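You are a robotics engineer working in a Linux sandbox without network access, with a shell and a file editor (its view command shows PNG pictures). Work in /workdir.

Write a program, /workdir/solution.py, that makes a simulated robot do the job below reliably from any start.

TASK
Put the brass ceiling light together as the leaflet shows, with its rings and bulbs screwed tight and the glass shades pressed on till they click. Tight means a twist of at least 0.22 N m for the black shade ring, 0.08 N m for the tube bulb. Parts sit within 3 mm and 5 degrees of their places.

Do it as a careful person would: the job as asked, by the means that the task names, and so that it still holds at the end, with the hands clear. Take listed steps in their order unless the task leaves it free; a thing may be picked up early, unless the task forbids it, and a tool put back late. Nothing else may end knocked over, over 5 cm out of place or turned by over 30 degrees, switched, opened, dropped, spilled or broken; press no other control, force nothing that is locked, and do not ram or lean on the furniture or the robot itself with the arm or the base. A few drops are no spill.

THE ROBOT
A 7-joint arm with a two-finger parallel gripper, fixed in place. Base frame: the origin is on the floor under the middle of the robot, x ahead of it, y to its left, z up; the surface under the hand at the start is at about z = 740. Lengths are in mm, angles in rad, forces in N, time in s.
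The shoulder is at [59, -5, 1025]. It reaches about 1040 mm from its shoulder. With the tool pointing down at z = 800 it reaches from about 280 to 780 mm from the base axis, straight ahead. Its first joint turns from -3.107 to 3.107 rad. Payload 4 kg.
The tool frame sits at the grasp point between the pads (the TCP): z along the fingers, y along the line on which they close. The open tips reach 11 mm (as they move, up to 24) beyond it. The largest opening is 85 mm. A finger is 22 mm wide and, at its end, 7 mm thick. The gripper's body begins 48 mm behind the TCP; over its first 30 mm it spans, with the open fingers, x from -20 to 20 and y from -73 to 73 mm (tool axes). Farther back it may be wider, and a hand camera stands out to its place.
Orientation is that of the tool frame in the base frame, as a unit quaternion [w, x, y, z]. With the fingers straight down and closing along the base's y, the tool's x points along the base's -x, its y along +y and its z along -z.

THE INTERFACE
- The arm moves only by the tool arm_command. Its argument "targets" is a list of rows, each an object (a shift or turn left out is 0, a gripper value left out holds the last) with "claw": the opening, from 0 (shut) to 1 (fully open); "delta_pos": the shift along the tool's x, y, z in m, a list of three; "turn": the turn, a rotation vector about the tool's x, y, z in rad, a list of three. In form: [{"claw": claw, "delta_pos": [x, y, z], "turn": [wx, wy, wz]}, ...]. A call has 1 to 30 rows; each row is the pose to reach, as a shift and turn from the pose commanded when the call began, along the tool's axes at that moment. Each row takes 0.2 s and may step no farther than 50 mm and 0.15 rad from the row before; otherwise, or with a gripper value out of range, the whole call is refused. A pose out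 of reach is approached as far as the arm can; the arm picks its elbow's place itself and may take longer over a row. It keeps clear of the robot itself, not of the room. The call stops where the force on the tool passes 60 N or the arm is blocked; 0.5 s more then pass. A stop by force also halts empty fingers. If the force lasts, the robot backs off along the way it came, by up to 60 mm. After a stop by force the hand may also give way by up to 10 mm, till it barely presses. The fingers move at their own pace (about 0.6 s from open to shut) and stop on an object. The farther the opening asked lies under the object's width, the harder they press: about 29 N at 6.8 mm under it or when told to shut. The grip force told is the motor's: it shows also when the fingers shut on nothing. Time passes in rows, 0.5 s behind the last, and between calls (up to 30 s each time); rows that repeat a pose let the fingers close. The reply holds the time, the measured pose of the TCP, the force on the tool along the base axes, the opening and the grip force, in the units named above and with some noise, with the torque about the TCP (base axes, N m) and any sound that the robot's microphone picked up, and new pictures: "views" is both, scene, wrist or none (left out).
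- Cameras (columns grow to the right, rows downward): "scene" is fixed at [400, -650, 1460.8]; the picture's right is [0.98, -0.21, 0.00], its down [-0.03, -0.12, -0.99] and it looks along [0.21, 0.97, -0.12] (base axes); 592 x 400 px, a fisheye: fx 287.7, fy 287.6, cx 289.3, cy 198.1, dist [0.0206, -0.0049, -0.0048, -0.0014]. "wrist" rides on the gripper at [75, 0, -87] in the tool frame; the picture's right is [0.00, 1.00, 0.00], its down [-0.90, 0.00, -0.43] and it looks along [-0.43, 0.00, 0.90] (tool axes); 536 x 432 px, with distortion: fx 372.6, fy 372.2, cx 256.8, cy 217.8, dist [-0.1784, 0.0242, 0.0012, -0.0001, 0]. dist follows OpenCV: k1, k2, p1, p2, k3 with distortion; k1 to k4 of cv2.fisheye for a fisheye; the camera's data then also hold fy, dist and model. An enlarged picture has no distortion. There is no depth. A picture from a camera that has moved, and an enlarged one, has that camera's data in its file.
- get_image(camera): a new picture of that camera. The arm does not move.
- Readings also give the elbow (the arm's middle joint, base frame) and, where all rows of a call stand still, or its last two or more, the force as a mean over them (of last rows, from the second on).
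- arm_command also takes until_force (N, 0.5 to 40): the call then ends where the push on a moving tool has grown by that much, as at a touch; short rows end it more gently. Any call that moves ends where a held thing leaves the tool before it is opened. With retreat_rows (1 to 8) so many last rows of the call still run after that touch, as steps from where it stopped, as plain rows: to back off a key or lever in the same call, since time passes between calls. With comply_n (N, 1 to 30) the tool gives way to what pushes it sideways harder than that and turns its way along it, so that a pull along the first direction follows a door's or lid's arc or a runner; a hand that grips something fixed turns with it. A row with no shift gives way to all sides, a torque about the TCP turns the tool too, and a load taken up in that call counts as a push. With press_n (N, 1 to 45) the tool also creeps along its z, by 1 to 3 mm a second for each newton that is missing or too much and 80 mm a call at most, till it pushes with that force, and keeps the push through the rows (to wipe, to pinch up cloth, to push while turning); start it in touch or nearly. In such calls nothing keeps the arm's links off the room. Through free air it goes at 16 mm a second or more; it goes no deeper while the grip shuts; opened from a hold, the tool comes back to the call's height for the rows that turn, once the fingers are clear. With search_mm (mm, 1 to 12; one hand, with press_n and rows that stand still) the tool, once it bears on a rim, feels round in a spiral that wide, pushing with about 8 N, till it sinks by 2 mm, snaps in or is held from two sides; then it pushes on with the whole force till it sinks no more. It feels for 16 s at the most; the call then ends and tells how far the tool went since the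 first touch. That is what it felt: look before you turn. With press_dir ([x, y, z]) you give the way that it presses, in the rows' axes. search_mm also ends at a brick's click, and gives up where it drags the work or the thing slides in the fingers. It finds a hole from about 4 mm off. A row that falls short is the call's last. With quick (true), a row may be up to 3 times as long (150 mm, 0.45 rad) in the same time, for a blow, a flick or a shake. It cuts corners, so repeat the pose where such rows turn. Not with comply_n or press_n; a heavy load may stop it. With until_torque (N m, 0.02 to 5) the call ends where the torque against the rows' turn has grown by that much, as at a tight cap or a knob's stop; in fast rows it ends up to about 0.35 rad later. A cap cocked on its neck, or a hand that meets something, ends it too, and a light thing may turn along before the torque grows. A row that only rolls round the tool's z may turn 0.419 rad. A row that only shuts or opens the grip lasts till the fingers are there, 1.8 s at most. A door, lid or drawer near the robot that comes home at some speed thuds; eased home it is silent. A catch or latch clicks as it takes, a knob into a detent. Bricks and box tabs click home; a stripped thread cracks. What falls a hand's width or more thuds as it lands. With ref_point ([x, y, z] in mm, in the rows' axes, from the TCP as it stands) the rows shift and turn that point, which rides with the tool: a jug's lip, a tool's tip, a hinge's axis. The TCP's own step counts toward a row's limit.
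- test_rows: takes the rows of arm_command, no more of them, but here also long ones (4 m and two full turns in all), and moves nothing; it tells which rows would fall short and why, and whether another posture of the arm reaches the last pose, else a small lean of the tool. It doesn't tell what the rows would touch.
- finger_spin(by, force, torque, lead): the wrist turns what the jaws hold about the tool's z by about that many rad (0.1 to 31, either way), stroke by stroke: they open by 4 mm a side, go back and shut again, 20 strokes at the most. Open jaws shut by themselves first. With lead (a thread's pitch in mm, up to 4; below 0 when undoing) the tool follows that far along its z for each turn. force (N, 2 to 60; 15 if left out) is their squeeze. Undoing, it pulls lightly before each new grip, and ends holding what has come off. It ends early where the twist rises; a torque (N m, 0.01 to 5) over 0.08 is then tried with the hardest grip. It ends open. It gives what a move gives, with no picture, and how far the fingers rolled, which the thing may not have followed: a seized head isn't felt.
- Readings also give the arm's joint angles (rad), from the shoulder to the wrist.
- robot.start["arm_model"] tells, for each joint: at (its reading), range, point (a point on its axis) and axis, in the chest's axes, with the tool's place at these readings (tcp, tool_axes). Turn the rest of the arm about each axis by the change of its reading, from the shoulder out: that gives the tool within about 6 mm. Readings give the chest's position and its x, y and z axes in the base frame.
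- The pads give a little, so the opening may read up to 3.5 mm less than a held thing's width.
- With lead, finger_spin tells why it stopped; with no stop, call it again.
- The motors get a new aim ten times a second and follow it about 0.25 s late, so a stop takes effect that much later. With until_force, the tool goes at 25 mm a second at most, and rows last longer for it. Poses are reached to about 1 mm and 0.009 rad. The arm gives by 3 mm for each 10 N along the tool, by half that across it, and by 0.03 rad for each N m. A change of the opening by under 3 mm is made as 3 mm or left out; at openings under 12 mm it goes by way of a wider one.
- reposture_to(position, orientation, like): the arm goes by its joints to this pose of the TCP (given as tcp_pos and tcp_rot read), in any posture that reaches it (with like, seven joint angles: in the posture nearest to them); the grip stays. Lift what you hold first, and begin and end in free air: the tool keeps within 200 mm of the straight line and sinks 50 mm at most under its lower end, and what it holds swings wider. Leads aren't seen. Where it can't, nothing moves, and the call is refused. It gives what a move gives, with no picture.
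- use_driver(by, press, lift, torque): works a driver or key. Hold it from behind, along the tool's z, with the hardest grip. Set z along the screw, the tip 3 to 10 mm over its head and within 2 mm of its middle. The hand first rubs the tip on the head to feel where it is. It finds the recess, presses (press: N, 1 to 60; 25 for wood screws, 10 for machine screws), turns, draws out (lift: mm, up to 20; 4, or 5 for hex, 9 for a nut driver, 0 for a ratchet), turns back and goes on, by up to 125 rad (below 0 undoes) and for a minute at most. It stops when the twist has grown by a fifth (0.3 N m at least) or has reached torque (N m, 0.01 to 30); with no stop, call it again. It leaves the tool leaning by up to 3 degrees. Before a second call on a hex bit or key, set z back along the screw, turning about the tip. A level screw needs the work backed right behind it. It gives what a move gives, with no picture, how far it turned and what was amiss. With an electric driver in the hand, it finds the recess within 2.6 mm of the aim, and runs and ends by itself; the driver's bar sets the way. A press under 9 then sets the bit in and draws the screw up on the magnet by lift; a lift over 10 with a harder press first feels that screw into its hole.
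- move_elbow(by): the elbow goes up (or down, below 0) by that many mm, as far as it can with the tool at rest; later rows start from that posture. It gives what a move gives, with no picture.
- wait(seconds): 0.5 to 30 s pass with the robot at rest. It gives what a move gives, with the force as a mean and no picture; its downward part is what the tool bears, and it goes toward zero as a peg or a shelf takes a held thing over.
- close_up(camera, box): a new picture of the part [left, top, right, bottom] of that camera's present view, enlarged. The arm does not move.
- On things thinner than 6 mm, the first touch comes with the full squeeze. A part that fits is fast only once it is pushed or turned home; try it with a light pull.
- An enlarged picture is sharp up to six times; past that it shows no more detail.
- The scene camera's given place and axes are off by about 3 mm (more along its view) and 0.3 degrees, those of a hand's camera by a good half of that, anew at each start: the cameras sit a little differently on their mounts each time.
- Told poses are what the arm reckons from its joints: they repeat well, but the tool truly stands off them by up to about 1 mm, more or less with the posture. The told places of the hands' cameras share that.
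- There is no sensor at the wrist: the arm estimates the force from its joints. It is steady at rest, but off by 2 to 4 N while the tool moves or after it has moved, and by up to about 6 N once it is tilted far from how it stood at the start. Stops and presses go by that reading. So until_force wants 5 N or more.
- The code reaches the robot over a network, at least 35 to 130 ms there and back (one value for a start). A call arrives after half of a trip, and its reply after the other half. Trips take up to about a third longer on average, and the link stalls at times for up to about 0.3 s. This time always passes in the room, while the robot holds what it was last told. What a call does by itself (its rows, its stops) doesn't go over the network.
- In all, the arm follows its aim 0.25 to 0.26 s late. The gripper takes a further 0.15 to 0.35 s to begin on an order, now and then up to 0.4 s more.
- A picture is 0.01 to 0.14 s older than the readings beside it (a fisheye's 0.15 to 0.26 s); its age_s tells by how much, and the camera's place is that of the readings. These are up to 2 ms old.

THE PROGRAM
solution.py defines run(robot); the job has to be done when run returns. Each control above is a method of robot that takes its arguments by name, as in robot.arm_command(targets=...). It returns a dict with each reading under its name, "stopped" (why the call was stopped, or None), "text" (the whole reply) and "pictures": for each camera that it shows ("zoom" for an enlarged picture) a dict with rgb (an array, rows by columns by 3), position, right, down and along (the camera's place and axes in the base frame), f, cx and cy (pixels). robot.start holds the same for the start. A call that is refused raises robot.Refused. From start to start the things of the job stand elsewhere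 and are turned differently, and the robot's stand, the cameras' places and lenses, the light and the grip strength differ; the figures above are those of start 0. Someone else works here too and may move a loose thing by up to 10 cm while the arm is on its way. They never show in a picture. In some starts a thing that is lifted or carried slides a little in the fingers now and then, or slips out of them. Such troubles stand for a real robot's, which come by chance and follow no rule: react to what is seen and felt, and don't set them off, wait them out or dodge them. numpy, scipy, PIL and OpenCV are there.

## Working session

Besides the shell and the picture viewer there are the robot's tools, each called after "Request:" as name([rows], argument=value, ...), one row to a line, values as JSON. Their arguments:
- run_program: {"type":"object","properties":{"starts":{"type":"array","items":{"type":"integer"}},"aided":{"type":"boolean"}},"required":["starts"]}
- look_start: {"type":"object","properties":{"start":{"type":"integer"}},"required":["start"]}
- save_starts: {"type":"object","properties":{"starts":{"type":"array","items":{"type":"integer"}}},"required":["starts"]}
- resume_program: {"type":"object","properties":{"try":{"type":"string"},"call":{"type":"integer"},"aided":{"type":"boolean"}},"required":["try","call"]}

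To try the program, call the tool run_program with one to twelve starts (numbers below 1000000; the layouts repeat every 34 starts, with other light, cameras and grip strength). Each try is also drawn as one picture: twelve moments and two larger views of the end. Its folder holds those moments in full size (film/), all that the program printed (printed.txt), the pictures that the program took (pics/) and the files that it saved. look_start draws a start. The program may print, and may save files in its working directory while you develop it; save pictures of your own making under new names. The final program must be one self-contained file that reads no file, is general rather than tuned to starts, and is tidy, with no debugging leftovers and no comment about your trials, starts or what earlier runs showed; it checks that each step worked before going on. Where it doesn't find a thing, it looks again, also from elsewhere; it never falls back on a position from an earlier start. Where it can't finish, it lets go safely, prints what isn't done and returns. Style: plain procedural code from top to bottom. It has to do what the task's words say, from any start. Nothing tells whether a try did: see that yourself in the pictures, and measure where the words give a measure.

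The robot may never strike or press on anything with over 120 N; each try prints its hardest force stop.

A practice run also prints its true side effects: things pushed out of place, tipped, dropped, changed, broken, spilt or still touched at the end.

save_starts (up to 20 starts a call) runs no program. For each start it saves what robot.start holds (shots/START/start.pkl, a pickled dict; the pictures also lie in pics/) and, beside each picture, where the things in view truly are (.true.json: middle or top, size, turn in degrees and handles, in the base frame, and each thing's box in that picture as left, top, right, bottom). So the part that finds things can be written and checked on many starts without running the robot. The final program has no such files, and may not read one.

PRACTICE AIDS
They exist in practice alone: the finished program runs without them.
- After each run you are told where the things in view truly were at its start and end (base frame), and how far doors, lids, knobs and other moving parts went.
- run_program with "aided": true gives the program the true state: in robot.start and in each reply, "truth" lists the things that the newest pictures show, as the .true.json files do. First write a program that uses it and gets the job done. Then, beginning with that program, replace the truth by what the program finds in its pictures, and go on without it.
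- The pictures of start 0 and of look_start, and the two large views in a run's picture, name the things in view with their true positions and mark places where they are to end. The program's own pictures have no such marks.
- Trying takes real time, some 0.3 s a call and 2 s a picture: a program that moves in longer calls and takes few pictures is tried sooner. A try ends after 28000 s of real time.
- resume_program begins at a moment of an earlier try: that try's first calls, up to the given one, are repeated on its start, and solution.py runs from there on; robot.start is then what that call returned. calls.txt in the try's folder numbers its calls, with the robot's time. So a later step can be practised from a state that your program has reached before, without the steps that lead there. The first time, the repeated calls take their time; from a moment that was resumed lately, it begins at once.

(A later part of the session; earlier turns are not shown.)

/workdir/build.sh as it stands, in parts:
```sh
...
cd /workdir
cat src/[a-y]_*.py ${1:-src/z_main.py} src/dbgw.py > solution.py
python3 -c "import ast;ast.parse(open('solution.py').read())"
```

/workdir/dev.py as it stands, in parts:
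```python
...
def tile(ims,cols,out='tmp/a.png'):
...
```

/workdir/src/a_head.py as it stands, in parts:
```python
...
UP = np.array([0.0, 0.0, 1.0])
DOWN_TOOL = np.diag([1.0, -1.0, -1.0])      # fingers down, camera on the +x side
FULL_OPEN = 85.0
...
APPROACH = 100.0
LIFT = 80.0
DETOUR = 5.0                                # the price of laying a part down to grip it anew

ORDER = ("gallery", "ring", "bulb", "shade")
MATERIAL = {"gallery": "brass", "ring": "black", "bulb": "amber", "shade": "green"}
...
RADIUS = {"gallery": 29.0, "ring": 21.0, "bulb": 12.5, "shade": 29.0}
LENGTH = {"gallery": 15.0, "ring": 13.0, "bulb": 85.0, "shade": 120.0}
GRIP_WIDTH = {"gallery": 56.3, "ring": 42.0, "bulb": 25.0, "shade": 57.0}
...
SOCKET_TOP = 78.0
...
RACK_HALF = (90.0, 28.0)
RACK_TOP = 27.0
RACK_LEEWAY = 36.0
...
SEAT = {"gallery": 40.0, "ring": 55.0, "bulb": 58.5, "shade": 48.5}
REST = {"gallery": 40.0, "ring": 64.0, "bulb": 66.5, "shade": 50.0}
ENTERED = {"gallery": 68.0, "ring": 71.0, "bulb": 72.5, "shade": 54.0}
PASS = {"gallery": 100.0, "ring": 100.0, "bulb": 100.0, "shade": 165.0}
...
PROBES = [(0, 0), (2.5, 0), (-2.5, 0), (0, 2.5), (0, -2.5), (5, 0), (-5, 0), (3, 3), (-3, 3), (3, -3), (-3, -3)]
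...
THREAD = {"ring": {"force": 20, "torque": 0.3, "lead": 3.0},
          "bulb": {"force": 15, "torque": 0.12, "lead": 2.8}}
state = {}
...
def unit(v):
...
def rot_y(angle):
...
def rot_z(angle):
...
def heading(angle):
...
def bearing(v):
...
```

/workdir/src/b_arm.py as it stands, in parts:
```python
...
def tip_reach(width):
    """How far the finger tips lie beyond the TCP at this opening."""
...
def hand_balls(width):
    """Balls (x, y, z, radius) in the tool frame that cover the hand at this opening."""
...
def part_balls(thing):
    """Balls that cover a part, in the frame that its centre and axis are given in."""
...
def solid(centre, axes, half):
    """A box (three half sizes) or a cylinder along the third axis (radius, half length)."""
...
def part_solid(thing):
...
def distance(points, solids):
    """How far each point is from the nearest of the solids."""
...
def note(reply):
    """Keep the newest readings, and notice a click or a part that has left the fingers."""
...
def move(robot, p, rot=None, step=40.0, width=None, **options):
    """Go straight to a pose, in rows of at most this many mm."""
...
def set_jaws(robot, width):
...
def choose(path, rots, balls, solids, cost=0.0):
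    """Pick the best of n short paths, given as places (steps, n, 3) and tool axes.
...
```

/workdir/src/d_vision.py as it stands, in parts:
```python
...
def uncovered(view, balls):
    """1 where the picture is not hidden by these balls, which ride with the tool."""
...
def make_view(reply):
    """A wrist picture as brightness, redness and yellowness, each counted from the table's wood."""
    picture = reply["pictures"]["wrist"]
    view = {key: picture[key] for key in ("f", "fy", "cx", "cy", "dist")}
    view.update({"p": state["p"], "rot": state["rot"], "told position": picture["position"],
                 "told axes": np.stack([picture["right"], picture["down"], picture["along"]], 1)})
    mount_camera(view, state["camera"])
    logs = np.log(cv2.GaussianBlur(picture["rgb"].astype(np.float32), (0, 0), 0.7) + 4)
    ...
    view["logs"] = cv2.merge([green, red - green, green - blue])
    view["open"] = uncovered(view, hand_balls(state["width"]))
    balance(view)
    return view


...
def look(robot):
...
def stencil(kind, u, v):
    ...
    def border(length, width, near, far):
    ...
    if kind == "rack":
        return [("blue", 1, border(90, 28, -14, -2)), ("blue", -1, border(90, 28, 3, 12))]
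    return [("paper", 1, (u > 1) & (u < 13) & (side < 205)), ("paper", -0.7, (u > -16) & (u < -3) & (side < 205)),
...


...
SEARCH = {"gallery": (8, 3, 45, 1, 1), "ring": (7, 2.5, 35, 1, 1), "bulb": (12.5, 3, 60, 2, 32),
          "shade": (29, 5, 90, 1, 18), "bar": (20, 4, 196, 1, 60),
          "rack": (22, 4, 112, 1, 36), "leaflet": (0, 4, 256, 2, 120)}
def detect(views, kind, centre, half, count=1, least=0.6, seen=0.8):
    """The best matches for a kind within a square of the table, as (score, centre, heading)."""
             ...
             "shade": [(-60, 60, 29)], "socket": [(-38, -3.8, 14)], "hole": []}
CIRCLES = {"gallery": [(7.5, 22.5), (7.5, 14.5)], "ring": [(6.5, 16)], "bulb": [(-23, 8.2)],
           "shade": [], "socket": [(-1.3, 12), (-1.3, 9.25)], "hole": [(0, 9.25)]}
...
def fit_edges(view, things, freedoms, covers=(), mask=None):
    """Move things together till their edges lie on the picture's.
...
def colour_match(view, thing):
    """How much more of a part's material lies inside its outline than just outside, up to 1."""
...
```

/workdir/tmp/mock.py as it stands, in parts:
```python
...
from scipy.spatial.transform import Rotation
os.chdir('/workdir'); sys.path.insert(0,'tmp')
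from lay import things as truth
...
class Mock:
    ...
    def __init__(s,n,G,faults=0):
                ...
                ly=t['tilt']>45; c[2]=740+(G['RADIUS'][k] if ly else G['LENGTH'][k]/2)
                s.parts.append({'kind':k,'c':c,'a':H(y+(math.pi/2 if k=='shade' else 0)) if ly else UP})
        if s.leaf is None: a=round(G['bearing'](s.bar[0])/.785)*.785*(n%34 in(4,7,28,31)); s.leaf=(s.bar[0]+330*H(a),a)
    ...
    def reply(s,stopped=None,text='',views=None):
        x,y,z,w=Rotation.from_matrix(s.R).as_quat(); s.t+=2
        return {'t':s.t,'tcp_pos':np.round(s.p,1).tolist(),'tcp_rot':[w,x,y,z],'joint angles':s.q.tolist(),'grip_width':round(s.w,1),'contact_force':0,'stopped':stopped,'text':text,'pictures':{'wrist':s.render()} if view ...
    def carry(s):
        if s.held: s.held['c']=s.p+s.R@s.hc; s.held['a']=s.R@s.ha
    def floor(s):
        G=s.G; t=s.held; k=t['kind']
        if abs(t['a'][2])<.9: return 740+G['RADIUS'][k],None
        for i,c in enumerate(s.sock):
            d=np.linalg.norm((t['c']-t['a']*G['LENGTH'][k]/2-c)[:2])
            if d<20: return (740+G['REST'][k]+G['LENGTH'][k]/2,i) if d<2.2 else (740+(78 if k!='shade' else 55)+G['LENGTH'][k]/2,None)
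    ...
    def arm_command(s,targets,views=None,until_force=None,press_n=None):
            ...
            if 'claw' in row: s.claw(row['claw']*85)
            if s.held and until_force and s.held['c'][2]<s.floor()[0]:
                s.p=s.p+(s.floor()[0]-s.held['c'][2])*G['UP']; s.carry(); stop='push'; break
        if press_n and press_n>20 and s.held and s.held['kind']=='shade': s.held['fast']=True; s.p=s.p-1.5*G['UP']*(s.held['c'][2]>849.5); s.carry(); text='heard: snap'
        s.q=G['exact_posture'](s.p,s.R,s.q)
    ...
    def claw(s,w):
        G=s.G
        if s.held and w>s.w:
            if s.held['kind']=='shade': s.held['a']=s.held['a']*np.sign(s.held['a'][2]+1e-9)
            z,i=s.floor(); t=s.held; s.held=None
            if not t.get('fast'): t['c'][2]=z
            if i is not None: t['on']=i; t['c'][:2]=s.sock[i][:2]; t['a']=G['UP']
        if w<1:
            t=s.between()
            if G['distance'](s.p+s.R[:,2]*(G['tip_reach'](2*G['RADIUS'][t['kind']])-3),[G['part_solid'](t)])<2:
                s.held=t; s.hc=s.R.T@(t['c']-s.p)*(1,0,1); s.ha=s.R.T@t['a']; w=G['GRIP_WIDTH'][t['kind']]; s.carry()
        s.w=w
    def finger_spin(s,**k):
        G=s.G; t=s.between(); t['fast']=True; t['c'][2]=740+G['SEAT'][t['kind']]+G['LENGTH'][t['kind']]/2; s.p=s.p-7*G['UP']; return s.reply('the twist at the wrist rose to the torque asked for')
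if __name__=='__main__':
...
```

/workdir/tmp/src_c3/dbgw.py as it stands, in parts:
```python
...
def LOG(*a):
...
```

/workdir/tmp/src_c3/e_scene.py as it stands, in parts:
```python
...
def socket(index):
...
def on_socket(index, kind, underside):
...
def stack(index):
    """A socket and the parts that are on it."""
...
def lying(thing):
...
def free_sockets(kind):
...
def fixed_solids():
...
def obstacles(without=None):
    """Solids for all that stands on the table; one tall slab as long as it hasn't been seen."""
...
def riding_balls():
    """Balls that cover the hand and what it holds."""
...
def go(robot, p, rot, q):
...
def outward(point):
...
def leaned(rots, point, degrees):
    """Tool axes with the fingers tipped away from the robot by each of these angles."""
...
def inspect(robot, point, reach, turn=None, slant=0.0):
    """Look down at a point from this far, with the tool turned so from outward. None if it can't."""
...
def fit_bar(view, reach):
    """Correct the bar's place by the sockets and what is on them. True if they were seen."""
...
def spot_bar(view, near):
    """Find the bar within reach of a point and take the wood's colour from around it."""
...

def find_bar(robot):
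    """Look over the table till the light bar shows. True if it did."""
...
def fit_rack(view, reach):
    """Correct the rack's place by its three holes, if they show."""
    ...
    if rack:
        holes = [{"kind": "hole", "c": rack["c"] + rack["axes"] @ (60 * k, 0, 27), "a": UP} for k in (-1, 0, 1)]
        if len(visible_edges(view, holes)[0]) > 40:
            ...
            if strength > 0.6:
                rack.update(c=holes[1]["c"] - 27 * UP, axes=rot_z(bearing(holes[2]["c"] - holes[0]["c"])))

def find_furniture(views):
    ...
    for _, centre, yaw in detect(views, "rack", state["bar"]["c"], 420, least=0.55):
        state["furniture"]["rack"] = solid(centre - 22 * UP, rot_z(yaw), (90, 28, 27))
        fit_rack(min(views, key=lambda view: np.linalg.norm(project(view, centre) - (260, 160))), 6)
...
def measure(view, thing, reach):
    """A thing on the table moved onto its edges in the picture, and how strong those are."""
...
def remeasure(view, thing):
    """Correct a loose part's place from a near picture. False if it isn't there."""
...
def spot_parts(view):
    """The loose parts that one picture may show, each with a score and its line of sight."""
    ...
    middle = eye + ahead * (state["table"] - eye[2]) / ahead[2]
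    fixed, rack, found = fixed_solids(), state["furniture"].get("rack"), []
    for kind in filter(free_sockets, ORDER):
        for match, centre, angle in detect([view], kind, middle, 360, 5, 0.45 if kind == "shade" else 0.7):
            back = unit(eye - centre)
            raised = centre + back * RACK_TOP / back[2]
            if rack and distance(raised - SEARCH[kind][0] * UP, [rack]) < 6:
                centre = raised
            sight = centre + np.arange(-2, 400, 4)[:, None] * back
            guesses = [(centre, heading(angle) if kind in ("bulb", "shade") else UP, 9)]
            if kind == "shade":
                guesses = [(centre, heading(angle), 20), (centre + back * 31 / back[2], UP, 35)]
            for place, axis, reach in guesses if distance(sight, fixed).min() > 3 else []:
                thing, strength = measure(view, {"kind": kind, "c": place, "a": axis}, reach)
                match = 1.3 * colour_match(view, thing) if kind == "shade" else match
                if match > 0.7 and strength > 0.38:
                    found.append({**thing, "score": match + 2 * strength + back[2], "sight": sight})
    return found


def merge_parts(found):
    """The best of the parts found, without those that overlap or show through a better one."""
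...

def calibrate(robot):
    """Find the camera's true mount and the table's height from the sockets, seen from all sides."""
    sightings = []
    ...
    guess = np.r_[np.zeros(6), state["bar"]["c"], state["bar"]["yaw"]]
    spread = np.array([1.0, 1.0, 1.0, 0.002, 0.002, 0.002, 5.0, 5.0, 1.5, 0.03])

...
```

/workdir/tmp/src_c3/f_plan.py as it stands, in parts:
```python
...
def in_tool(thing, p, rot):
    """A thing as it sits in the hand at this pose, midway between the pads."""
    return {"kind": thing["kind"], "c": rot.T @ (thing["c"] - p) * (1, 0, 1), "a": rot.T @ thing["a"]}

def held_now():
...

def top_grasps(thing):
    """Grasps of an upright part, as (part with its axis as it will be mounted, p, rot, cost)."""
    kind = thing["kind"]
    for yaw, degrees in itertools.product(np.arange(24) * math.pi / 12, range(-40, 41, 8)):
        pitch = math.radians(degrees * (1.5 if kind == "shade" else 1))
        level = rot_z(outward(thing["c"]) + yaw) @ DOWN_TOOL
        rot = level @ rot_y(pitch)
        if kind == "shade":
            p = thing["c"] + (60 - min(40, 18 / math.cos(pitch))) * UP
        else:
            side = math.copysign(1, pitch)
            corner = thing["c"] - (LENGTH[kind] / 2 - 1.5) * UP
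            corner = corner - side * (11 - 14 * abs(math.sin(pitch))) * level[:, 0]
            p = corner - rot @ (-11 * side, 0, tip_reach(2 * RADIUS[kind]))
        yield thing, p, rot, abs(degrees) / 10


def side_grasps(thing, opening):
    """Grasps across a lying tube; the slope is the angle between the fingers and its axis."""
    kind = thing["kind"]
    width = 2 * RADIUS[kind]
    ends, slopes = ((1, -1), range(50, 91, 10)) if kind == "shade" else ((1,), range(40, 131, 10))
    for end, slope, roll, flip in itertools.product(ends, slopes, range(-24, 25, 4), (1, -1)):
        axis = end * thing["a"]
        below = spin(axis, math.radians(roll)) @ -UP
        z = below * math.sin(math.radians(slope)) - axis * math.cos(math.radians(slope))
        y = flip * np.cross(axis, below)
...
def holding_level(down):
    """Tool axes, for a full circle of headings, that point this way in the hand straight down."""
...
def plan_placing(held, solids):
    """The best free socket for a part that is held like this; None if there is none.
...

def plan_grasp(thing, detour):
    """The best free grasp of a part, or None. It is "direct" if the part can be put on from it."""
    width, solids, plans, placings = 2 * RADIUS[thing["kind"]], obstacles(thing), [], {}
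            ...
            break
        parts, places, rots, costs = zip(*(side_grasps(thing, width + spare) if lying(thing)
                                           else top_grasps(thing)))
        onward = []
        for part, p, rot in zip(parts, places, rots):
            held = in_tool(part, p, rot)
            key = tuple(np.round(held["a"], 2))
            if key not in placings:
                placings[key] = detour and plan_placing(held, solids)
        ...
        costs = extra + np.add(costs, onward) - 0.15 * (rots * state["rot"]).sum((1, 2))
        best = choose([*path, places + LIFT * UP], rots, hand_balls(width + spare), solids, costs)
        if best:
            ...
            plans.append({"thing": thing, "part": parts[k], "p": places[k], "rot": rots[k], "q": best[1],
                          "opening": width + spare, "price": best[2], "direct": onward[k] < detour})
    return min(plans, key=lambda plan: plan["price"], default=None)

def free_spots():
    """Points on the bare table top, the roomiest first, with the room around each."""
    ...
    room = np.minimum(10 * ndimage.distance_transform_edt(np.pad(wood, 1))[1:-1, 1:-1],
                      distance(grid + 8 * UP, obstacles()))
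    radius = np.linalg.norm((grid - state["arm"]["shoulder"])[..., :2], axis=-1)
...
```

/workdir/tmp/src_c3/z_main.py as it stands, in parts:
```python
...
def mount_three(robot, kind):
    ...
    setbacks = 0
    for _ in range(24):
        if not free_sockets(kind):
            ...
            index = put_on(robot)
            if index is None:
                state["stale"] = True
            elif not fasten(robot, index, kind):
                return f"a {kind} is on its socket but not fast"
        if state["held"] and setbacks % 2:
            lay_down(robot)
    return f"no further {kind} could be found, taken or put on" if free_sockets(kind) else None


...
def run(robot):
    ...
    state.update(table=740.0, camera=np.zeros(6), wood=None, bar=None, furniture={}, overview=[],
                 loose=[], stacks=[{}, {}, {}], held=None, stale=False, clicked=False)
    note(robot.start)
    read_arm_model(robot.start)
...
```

```bash
cd /workdir; python3 - <<'E'
def sub(f,a,b):
    s=open(f).read(); assert s.count(a)==1,(f,a[:60],s.count(a)); open(f,'w').write(s.replace(a,b))
sub('src/d_vision.py','[(-23, 8.2)]','[(-22, 8.4)]')
sub('src/d_vision.py','uncovered(view, hand_balls(state["width"]))','uncovered(view, riding_balls())')
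sub('src/d_vision.py','''border(90, 28, -14, -2)), ("blue", -1, border(90, 28, 3, 12))]''','''border(*RACK_HALF, -14, -2)), ("blue", -1, border(*RACK_HALF, 3, 12))]''')
sub('src/e_scene.py','''        holes = [{"kind": "hole", "c": rack["c"] + rack["axes"] @ (60 * k, 0, 27), "a": UP} for k in (-1, 0, 1)]''',
'''        holes = [{"kind": "hole", "c": rack["c"] + rack["axes"] @ (60 * k, 0, RACK_TOP), "a": UP}
                 for k in (-1, 0, 1)]''')
sub('src/e_scene.py','''                rack.update(c=holes[1]["c"] - 27 * UP, axes=rot_z(bearing(holes[2]["c"] - holes[0]["c"])))''',
'''                rack["c"] = holes[1]["c"] - RACK_TOP * UP
                rack["axes"] = rot_z(bearing(holes[2]["c"] - holes[0]["c"]))''')
sub('src/e_scene.py','rot_z(yaw), (90, 28, 27))','rot_z(yaw), (*RACK_HALF, RACK_TOP))')
sub('src/e_scene.py','''    fixed, rack, found = fixed_solids(), state["furniture"].get("rack"), []
    for kind in filter(free_sockets, ORDER):
        for match, centre, angle in detect([view], kind, middle, 360, 5, 0.45 if kind == "shade" else 0.7):
            back = unit(eye - centre)
            raised = centre + back * RACK_TOP / back[2]
            if rack and distance(raised - SEARCH[kind][0] * UP, [rack]) < 6:
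                centre = raised
            sight = centre + np.arange(-2, 400, 4)[:, None] * back
            guesses = [(centre, heading(angle) if kind in ("bulb", "shade") else UP, 9)]
            if kind == "shade":
                guesses = [(centre, heading(angle), 20), (centre + back * 31 / back[2], UP, 35)]
            for place, axis, reach in guesses if distance(sight, fixed).min() > 3 else []:
                thing, strength = measure(view, {"kind": kind, "c": place, "a": axis}, reach)
                match = 1.3 * colour_match(view, thing) if kind == "shade" else match
                if match > 0.7 and strength > 0.38:
                    found.append({**thing, "score": match + 2 * strength + back[2], "sight": sight})
    return found
''','''    fixed, found = fixed_solids(), []
    for kind in filter(free_sockets, ORDER):
        for match, centre, angle in detect([view], kind, middle, 360, 5, 0.45 if kind == "shade" else 0.7):
            back = unit(eye - centre)
            sight = centre + np.arange(-2, 400, 4)[:, None] * back
            axis = heading(angle) if kind in ("bulb", "shade") else UP
            guesses = [(0.0, axis, 20), (31.0, UP, 35)] if kind == "shade" else [(0.0, axis, 9)]
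            if distance(centre + back * RACK_TOP / back[2] - (SEARCH[kind][0] + 5) * UP, fixed) < -2:
                guesses = [(RACK_TOP, axis, guesses[0][2])]     # it lies on the rack or on the bar
            for rise, axis, reach in guesses:
                if distance(sight[sight[:, 2] > centre[2] + rise - 3], fixed).min() > 3:
                    guess = {"kind": kind, "c": centre + back * rise / back[2], "a": axis}
                    thing, strength = measure(view, guess, reach)
                    match = 1.3 * colour_match(view, thing) if kind == "shade" else match
                    score = match + 2 * strength + back[2] - 0.4 * (rise == RACK_TOP)
                    if match > 0.7 and strength > 0.38:
                        found.append({**thing, "score": score, "sight": sight})
    return found
''')
sub('src/e_scene.py','5.0, 5.0, 1.5, 0.03])','5.0, 5.0, 0.6, 0.03])')
sub('src/e_scene.py','''def find_bar(robot):''','''def check_bar(robot):
    """Measure the bar's place again from above, as work on it may have shifted it."""
    view = inspect(robot, socket(1)["c"], 340)
    return bool(view) and (fit_bar(view, 4) or spot_bar(view, state["bar"]["c"]))


def find_bar(robot):''')

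sub('src/f_plan.py','''    return {"kind": thing["kind"], "c": rot.T @ (thing["c"] - p) * (1, 0, 1), "a": rot.T @ thing["a"]}''',
'''    return {**thing, "c": rot.T @ (thing["c"] - p) * (1, 0, 1), "a": rot.T @ thing["a"]}''')
s=open('src/f_plan.py').read()
a=s.index('def top_grasps'); b=s.index('def side_grasps')
s=s[:a]+'''def top_grasps(thing):
    """Grasps of a flat part, as (part with its axis as it will be mounted, p, rot, cost)."""
    kind = thing["kind"]
    for yaw, degrees in itertools.product(np.arange(24) * math.pi / 12, range(-40, 41, 8)):
        pitch, side = math.radians(degrees), math.copysign(1, degrees)
        level = rot_z(outward(thing["c"]) + yaw) @ DOWN_TOOL
        rot = level @ rot_y(pitch)
        corner = thing["c"] - (LENGTH[kind] / 2 - 1.5) * UP
        corner = corner - side * (11 - 14 * abs(math.sin(pitch))) * level[:, 0]
        yield thing, corner - rot @ (-11 * side, 0, tip_reach(2 * RADIUS[kind])), rot, abs(degrees) / 10


def standing_grasps(thing):
    """Grasps of a standing shade, each by its slope and its depth under the rim.

    One that stands on its head is taken from the side, so that it can be turned over or laid flat.
    """
    holds = [(60, 36), (70, 53), (80, 54), (90, 48), (90, 60), (90, 72)]
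    if thing["a"][2] > 0:
        holds = [(0, 18), (15, 19), (30, 21), (45, 26), (60, 36)]
    for yaw, (slope, depth), side in itertools.product(np.arange(24) * math.pi / 12, holds, (1, -1)):
        rot = rot_z(outward(thing["c"]) + yaw) @ DOWN_TOOL @ rot_y(side * math.radians(slope))
        yield thing, thing["c"] + (LENGTH["shade"] / 2 - depth) * UP, rot, slope / 90


'''+s[b:]
open('src/f_plan.py','w').write(s)
sub('src/f_plan.py','''    ends, slopes = ((1, -1), range(50, 91, 10)) if kind == "shade" else ((1,), range(40, 131, 10))
''','''    ends = (1, -1) if kind == "shade" and not thing.get("known way up") else (1,)
    slopes = range(50, 91, 10) if kind == "shade" else range(40, 131, 10)
''')
sub('src/f_plan.py','''        parts, places, rots, costs = zip(*(side_grasps(thing, width + spare) if lying(thing)
                                           else top_grasps(thing)))
''','''        parts, places, rots, costs = zip(*(
            side_grasps(thing, width + spare) if lying(thing)
            else standing_grasps(thing) if thing["kind"] == "shade" else top_grasps(thing)))
''')
sub('src/f_plan.py','''            key = tuple(np.round(held["a"], 2))
''','''            key = (*np.round(held["a"], 2), round(held["c"] @ held["a"] / 6))
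''')
sub('src/f_plan.py','''def plan_grasp(thing, detour):
    """The best free grasp of a part, or None. It is "direct" if the part can be put on from it."""''','''def plan_grasp(thing, detour, lift=LIFT):
    """The best free grasp of a part, or None. It is "direct" if the part can be put on from it."""''')
sub('src/f_plan.py','places + LIFT * UP], rots','places + lift * UP], rots')
sub('src/f_plan.py','''"opening": width + spare, "price": best[2], "direct": onward[k] < detour})''','''"opening": width + spare, "lift": lift, "price": best[2],
                          "direct": onward[k] < detour})''')
sub('src/f_plan.py','''def free_spots():''','''def rack_gap(thing, shift=0.0):
    """The gap between a part and the rack, were that shifted so."""
    rack, balls = state["furniture"].get("rack"), part_balls(thing)
    return (distance(balls[:, :3] - shift, [rack]) - balls[:, 3]).min() if rack else math.inf


def plan_sliding(thing):
    """A grasp of the rack and a short slide that takes it off a part; None if there is none."""
    rack = state["furniture"]["rack"]
    solids = [one for one in obstacles() if one is not rack]
    outline = np.array([(x, y, 14) for x in np.linspace(-1, 1, 19) for y in np.linspace(-1, 1, 7)])
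    outline = rack["c"] + (outline * (*RACK_HALF, 1)) @ rack["axes"].T
    least = min(distance(outline, solids).min() - 1, 5.0)
    shifts = [size * heading(k * math.pi / 8) for size in (12, 18, 24, 30, 35) for k in range(16)]
    shifts = [shift for shift in shifts if np.linalg.norm(state["rack shift"] + shift) < RACK_LEEWAY
              and distance(outline + np.linspace(shift / 3, shift, 3)[:, None], solids).min() > least]
    shift = max(shifts, key=lambda shift: min(rack_gap(thing, shift), 25) - np.linalg.norm(shift) / 9,
                default=None)
    if shift is None or rack_gap(thing, shift) < rack_gap(thing) + 6:
        return None
    grasps = list(itertools.product(range(-75, 76, 25), (0, math.pi), np.radians(range(-30, 31, 15))))
    rots = np.array([rack["axes"] @ rot_z(flip) @ DOWN_TOOL @ rot_y(pitch) for _, flip, pitch in grasps])
    tips = rack["c"] + np.array([(station, 0, 11) for station, _, _ in grasps]) @ rack["axes"].T
    places, opening = tips - tip_reach(2 * RACK_HALF[1]) * rots[..., 2], 2 * RACK_HALF[1] + 14
    path = [places - back * rots[..., 2] + slid for back, slid in
            ((APPROACH, 0), (40, 0), (15, 0), (0, 0), (0, shift), (25, shift), (60, shift))]
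    best = choose(path, rots, hand_balls(opening), solids, np.abs(grasps) @ (0.01, 0, 1))
    return best and {"p": places[best[0]], "rot": rots[best[0]], "q": best[1], "opening": opening,
                     "shift": shift}


def free_spots():''')
E
cat > src/g_handle.py <<'E'


# ---------------------------------------------------------------- handling the parts

def let_go(robot, width):
    """Open the fingers from a thing this wide and draw them back."""
    state["held"] = None
    set_jaws(robot, width + 18)
    move(robot, state["p"] - 60 * state["rot"][:, 2])


def go_before(robot, plan):
    """Go to where a grasp's approach begins, with the fingers opened for it."""
    set_jaws(robot, plan["opening"])
    return go(robot, plan["p"] - APPROACH * plan["rot"][:, 2], plan["rot"], plan["q"])


def grip(robot, plan, width):
    """Approach and shut the fingers. True if they hold something of this width; else back off."""
    if not go_before(robot, plan):
        return False
    before = state["p"]
    touched = move(robot, plan["p"], plan["rot"], step=5, until_force=8)["stopped"]
    if np.linalg.norm(state["p"] - plan["p"]) < 4:
        if touched:
            move(robot, state["p"] + 1.5 * UP)
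        set_jaws(robot, 0)
        if abs(state["width"] - width) < 3.5:
            return True
        set_jaws(robot, plan["opening"])
    move(robot, before)
    return False


def lift(robot, plan):
    """Grip a part and raise it. True if it is in the hand; one that holds fast is left there."""
    width = GRIP_WIDTH[plan["part"]["kind"]]
    if not grip(robot, plan, width):
        return False
    state["held"] = in_tool(plan["part"], state["p"], state["rot"])
    place = state["p"]
    if move(robot, place + plan["lift"] * UP, step=5, until_force=12)["stopped"] and state["held"]:
        move(robot, place, step=3, until_force=12)
        let_go(robot, width)
    return bool(state["held"])


def pick(robot, plan, detour):
    """Take a part off the table after a near look at it. Returns the plan it used, or None."""
    thing = plan["thing"]
    if not go_before(robot, plan):
        return None
    view = look(robot)
    if not remeasure(view, thing):
        return None
    fit_rack(view, 4)
    for other in state["loose"]:
        if 0 < np.linalg.norm(other["c"] - thing["c"]) < 130:
            remeasure(view, other)
    plan = plan_grasp(thing, detour)
    if not plan or not lift(robot, plan):
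        return None
    state["loose"] = [other for other in state["loose"] if other is not thing]
    return plan


def lay_down(robot):
    """Put the held part on a spot that is seen to be bare, turned so that it is easy to take up."""
    for _ in range(4):
        view = state["held"] and inspect(robot, free_spots()[0][0], 430)
        held = state["held"]
        if not held:
            return
        known = [part_solid(thing) for thing in state["loose"]]
        state["loose"] += [thing for thing in merge_parts(spot_parts(view) if view else [])
                           if distance(thing["c"], known) > 0]
        upright = held["kind"] in ("gallery", "ring") or (held["kind"] == "shade" and held["a"][2] < -0.8)
        down = -held["a"] if upright else np.cross(held["a"], (0, 1, 0)) * np.sign(held["a"][0])
        spots, worth = free_spots()
        rots = np.tile(holding_level(down), (len(spots), 1, 1))
        centres = np.repeat(spots, 36, 0)
        centres[:, 2] += LENGTH[held["kind"]] / 2 if upright else RADIUS[held["kind"]]
        places = centres - rots @ held["c"]
        balls = np.vstack([hand_balls(GRIP_WIDTH[held["kind"]] + 18), part_balls(held)])
        cost = 2 * (rots @ held["a"] * unit(centres * (1, 1, 0))).sum(-1) - np.repeat(worth, 36) / 10
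        best = choose([places + LIFT * UP, places + 30 * UP, places], rots, balls, obstacles(), cost)
        place, centre = (places[best[0]], centres[best[0]]) if best else (None, spots[0])
        if best and go(robot, place + LIFT * UP, rots[best[0]], best[1]) and state["held"]:
            move(robot, place - 10 * UP, step=4, until_force=7)
            if state["held"] and -8 < state["p"][2] - place[2] < 10:
                axis = UP if upright else heading(bearing(held_now()["a"]))
                state["loose"].append({**held, "c": centre, "a": axis, "score": 4.0, "laid": True})
                let_go(robot, GRIP_WIDTH[held["kind"]])
                return
            move(robot, place + LIFT * UP, step=16)
        state["shunned"].append(solid(centre, np.eye(3), (60, 60)))


def slide_rack(robot, thing):
    """Slide the bulb rack a little way off a part that lies too close to it. True if it did."""
    plan = plan_sliding(thing)
    if not plan or not grip(robot, plan, 2 * RACK_HALF[1]):
        return False
    before = state["p"]
    move(robot, before + plan["shift"], step=3, until_force=10)
    shift = (state["p"] - before) * (1, 1, 0)
    state["furniture"]["rack"]["c"] += shift
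    state["rack shift"] += shift
    let_go(robot, 2 * RACK_HALF[1] - 4)
    return True


def take_part(robot, kind):
    """Work towards holding a part of this kind: take it, or clear the way for it."""
    parts = sorted([thing for thing in state["loose"] if thing["kind"] == kind],
                   key=lambda thing: -thing["score"])[:len(free_sockets(kind))]
    detour = DETOUR * (2 if any(thing.get("laid") for thing in parts) else 1)
    plans = list(filter(None, [plan_grasp(thing, detour) for thing in parts]))
    if all(plan["price"] > TIGHT_PRICE for plan in plans):
        if any(rack_gap(thing) < 18 and thing["c"][2] < state["table"] + 32 and slide_rack(robot, thing)
               for thing in parts):
            return
    if parts and not plans:
        detour = 0.0
        near = [thing for thing in state["loose"] if thing["kind"] != kind
                and distance(part_balls(thing)[:, :3], list(map(part_solid, parts))).min() < 55]
        plans = list(filter(None, [plan_grasp(thing, detour) for thing in near]))
    plan = plans and pick(robot, min(plans, key=lambda plan: plan["price"]), detour)
    if not plan:
        state["stale"] = True
    elif not plan["direct"]:
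        lay_down(robot)


def put_on(robot):
    """Lower the held part onto a free socket and let go. Returns the socket's index, or None."""
    held = state["held"]
    kind, plan = held["kind"], plan_placing(held, obstacles())
    if not plan or not go(robot, plan["p"], plan["rot"], plan["q"]) or not state["held"]:
        return None
    index, rot = plan["index"], plan["rot"]
    rest = plan["p"] - (PASS[kind] - REST[kind]) * UP
    state["clicked"], hanging = False, state["force"][2]
    for along, across in PROBES:
        aim = rest + along * np.cross(rot[:, 1], UP) + across * rot[:, 1]
        move(robot, np.r_[aim[:2], state["p"][2]], rot)
        move(robot, aim - 12 * UP, rot, step=3, until_force=7)
        if not state["held"]:
            break
        underside = REST[kind] + state["p"][2] - rest[2]
        LOG('underside', kind, round(underside, 1), (along, across))
        entered = REST[kind] - 7 < underside < ENTERED[kind]
        if not entered:
            move(robot, state["p"] + 4 * UP, rot)
        if state["held"] and (entered or state["force"][2] < hanging - 5.5):    # or caught by the thread
            state["stacks"][index][kind] = REST[kind]
            let_go(robot, GRIP_WIDTH[kind])
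            return index
        if underside < REST[kind]:
            break
    move(robot, np.r_[state["p"][:2], plan["p"][2]], rot, step=5, until_force=12)
    return None


def reach_around(robot, index, kind, height, turn):
    """Bring the open fingers down around a part on its socket, till the TCP is at this height.

    Returns the way back as a place and a turn, or None if they didn't get there.
    """
    target = socket(index)["c"] + (height - SOCKET_TOP) * UP
    turns = np.arange(12) * math.pi / 6
    level = rot_z(outward(target) + turns) @ DOWN_TOOL
    high, low = leaned(level, target, [0, 5, 7, 9]), leaned(level, target, [0, 0, 1.5, 3])
    tops = target - 65 * high[..., 2]
    opening = min(2 * RADIUS[kind] + 24, FULL_OPEN)
    cost = np.add.outer([0, 0.5, 1.5, 3], np.abs(np.sin(turns - turn))).ravel()
    best = choose([tops, 0 * tops + target], [high, low], hand_balls(opening), obstacles(), cost)
    if not best:
        return None
    top, tilt = tops[best[0]], high[best[0]] @ low[best[0]].T
    set_jaws(robot, opening)
    if not go(robot, top, high[best[0]], best[1]):
        return None
    move(robot, target, low[best[0]], step=5, until_force=8)
    if state["p"][2] > target[2] + 5:
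        move(robot, top, high[best[0]])
        return None
    return top, tilt


def screw(robot, index, kind, attempt):
    """Turn a ring or a bulb till it is tight. True if the twist rose to what was asked."""
    underside = state["stacks"][index][kind]
    height = underside + (tip_reach(GRIP_WIDTH[kind]) + 1.5 if kind == "ring" else 60)
    way_back = reach_around(robot, index, kind, height, attempt * math.pi / 2)
    if not way_back:
        return False
    for _ in range(4):
        stopped = note(robot.finger_spin(by=31, **THREAD[kind]))["stopped"]
        if stopped or state["width"] < GRIP_WIDTH[kind] - 5:
            break
    set_jaws(robot, 2 * RADIUS[kind] + 24)
    move(robot, way_back[0], way_back[1] @ state["rot"], step=15)
    state["stacks"][index][kind] = SEAT[kind]
    return "torque asked for" in (stopped or "")


def press(robot, index, kind, attempt):
    """Grip a part from above and push it home: a shade till it clicks. True if it was pushed."""
    underside = state["stacks"][index][kind]
    height = underside + (LENGTH[kind] - 22 if kind == "shade" else tip_reach(GRIP_WIDTH[kind]) + 1.5)
    way_back = reach_around(robot, index, kind, height, attempt * math.pi / 2)
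    if not way_back:
        return False
    set_jaws(robot, 0)
    gripped = abs(state["width"] - GRIP_WIDTH[kind]) < 3.5
    if gripped:
        for force in (15, 25, 35, 45, 45) if kind == "shade" else (10, 10):
            note(robot.arm_command(targets=[{}] * 8, press_n=force))
            if state["clicked"]:
                break
        note(robot.arm_command(targets=[{}] * 8, press_n=2))
    set_jaws(robot, FULL_OPEN)
    move(robot, way_back[0], way_back[1] @ state["rot"], step=15)
    state["stacks"][index][kind] = SEAT[kind]
    return gripped


def measure_seat(robot, index, kind):
    """How high a part's underside is on its socket, from a slanting look; None if it isn't there."""
    parts = state["stacks"][index]
    for slant in (0.6, 0.4, 0.75):
        view = inspect(robot, on_socket(index, kind, parts[kind])["c"], 230 + LENGTH[kind], slant=slant)
        believed = parts.pop(kind)
        if view and (fit_bar(view, 4) or spot_bar(view, state["bar"]["c"])):
            part = on_socket(index, kind, believed + 4)
            [seen], strength = fit_edges(view, [part], [(UP, None, 16)], stack(index))
            LOG('seat', kind, round(believed + 4 + seen["c"][2] - part["c"][2], 1), round(float(strength), 2), round(float(colour_match(view, seen)), 2))
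            if strength > 0.4 and (kind == "gallery" or colour_match(view, seen) > 0.25):
                parts[kind] = believed + 4 + seen["c"][2] - part["c"][2]
                return parts[kind]
        parts[kind] = believed
    del parts[kind]
    return None


def take_off(robot, index):
    """Lift a shade that won't click off its socket: it is the wrong way up. True if it came off."""
    del state["stacks"][index]["shade"]
    thing = {**on_socket(index, "shade", SEAT["shade"]), "a": -UP, "known way up": True}
    state["loose"].append(thing)
    plan = plan_grasp(thing, DETOUR, PASS["shade"] - SEAT["shade"])
    lifted = plan and lift(robot, plan)
    state["loose"].pop()
    if not lifted:
        state["stacks"][index]["shade"] = SEAT["shade"]
    elif not plan["direct"]:
        lay_down(robot)
    return lifted


def fasten(robot, index, kind):
    """Drive a part that was put on home, and check it. False if it stays on but loose."""
    for attempt in range(4):
        driven = (kind == "gallery" and not attempt
                  or (screw if kind in THREAD else press)(robot, index, kind, attempt))
        underside = measure_seat(robot, index, kind)
        if underside is None:
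            state["stale"] = True
            return True
        check_bar(robot)
        if driven and underside < SEAT[kind] + 3.5:
            state["stacks"][index][kind] = SEAT[kind]
            if kind != "shade" or state["clicked"] or take_off(robot, index):
                return True
    return False
E
python3 - <<'E'
def sub(f,a,b):
    s=open(f).read(); assert s.count(a)==1,(f,a[:60],s.count(a)); open(f,'w').write(s.replace(a,b))
import os; os.chdir('/workdir')
sub('src/a_head.py','''grip it anew
''','''grip it anew
TIGHT_PRICE = 6.5                           # a grasp that costs more has little room
''')
sub('src/f_plan.py','distance(grid + 8 * UP, obstacles()))','distance(grid + 8 * UP, obstacles() + state["shunned"]))')
sub('src/z_main.py','''    for _ in range(24):''','''    for _ in range(30):''')
sub('src/z_main.py','''            if index is None:
                state["stale"] = True
            elif not fasten(robot, index, kind):
                return f"a {kind} is on its socket but not fast"
        if state["held"] and setbacks % 2:
            lay_down(robot)
''','''            if index is None:
                state["stale"] = True
                lay_down(robot)
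            elif not fasten(robot, index, kind):
                return f"a {kind} is on its socket but not fast"
        elif state["held"]:
            break
''')
sub('src/z_main.py','''    calibrate(robot)
''','''    calibrate(robot)
''')
sub('src/z_main.py','''held=None, stale=False, clicked=False)
''','''held=None, stale=False, clicked=False, shunned=[])
    state["rack shift"] = np.zeros(3)
''')
E
./build.sh; python3 - <<'E'
s=open('/workdir/tmp/mock.py').read()
s=s.replace("'contact_force':0","'contact_force':[0,0,0]")
# shades have a way up
s=s.replace("'a':H(y+(math.pi/2 if k=='shade' else 0)) if ly else UP})","'a':H(y+(math.pi/2+math.pi*s.rng.integers(2) if k=='shade' else 0)) if ly else UP})")
s=s.replace("s.held['kind']=='shade': s.held['fast']=True","s.held['kind']=='shade' and s.held['a'][2]>0: s.held['fast']=True")
s=s.replace("""            if s.held['kind']=='shade': s.held['a']=s.held['a']*np.sign(s.held['a'][2]+1e-9)
""","")
s=s.replace("t['a']=G['UP']\n        if w<1:","t['a']=G['UP']*np.sign(t['a'][2])\n            else: t.pop('on',0)\n        if w<1:")
s=s.replace("(t['c']-t['a']*G['LENGTH'][k]/2-c)","(t['c']-np.sign(t['a'][2])*t['a']*G['LENGTH'][k]/2-c)")
s=s.replace("""w=G['GRIP_WIDTH'][t['kind']]; s.carry()
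""","""w=G['GRIP_WIDTH'][t['kind']]; s.carry()
            elif s.rack and G['distance'](s.p+s.R[:,2]*18,[G['solid'](s.rack[0],G['rot_z'](s.rack[1]),(90,28,27))])<0: s.rc=s.rack[0]-s.p; w=56; print('  rack gripped')
        else: s.rc=None
""")
s=s.replace("""    def carry(s):
""","""    rc=None
    def carry(s):
        if s.rc is not None: s.rack=(s.p+s.rc,s.rack[1])
""")
s=s.replace("if s.held and until_force and s.held['c'][2]<s.floor()[0]:","if s.held and until_force and s.p[2]<p0[2]-.5 and s.held['c'][2]<s.floor()[0]:")
open('/workdir/tmp/mock.py','w').write(s)
E
cd /workdir; (timeout 550 python3 tmp/mock.py 0 7 1 > tmp/o1.txt 2>&1 &  timeout 550 python3 tmp/mock.py 0 30 24 > tmp/o2.txt 2>&1; wait); cat tmp/o1.txt tmp/o2.txt
```

```text
  rack gripped
Not done: no further bulb could be found, taken or put on. Still to mount: 1 x bulb, 3 x shade.
7 on 8 fast 5 calls 473 surveys 8 278 s
  rack gripped
The ceiling light is put together.
1 on 12 fast 9 calls 436 surveys 1 55 s
The ceiling light is put together.
30 on 12 fast 9 calls 394 surveys 1 64 s
  rack gripped
The ceiling light is put together.
24 on 12 fast 9 calls 459 surveys 1 76 s
```

```bash
cd /workdir && ls && wc -l src/*.py && cat build.sh
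```

```text
build.sh
clean.py
dev.py
lg.sh
lib0.py
mont.py
ov.py
pics
runs
shots
solution.py
src
start0
tmp
  104 src/a_head.py
  243 src/b_arm.py
  305 src/d_vision.py
   10 src/dbg.py
    6 src/dbg2.py
   16 src/dbg_truth.py
   39 src/dbgw.py
  243 src/e_scene.py
  153 src/f_plan.py
  276 src/g_handle.py
   59 src/z_main.py
 1454 total
#!/bin/bash
# usage: build.sh [main.py] ; dev build with the logging wrapper
cd /workdir
cat src/[a-y]_*.py ${1:-src/z_main.py} src/dbgw.py > solution.py
python3 -c "import ast;ast.parse(open('solution.py').read())"
```

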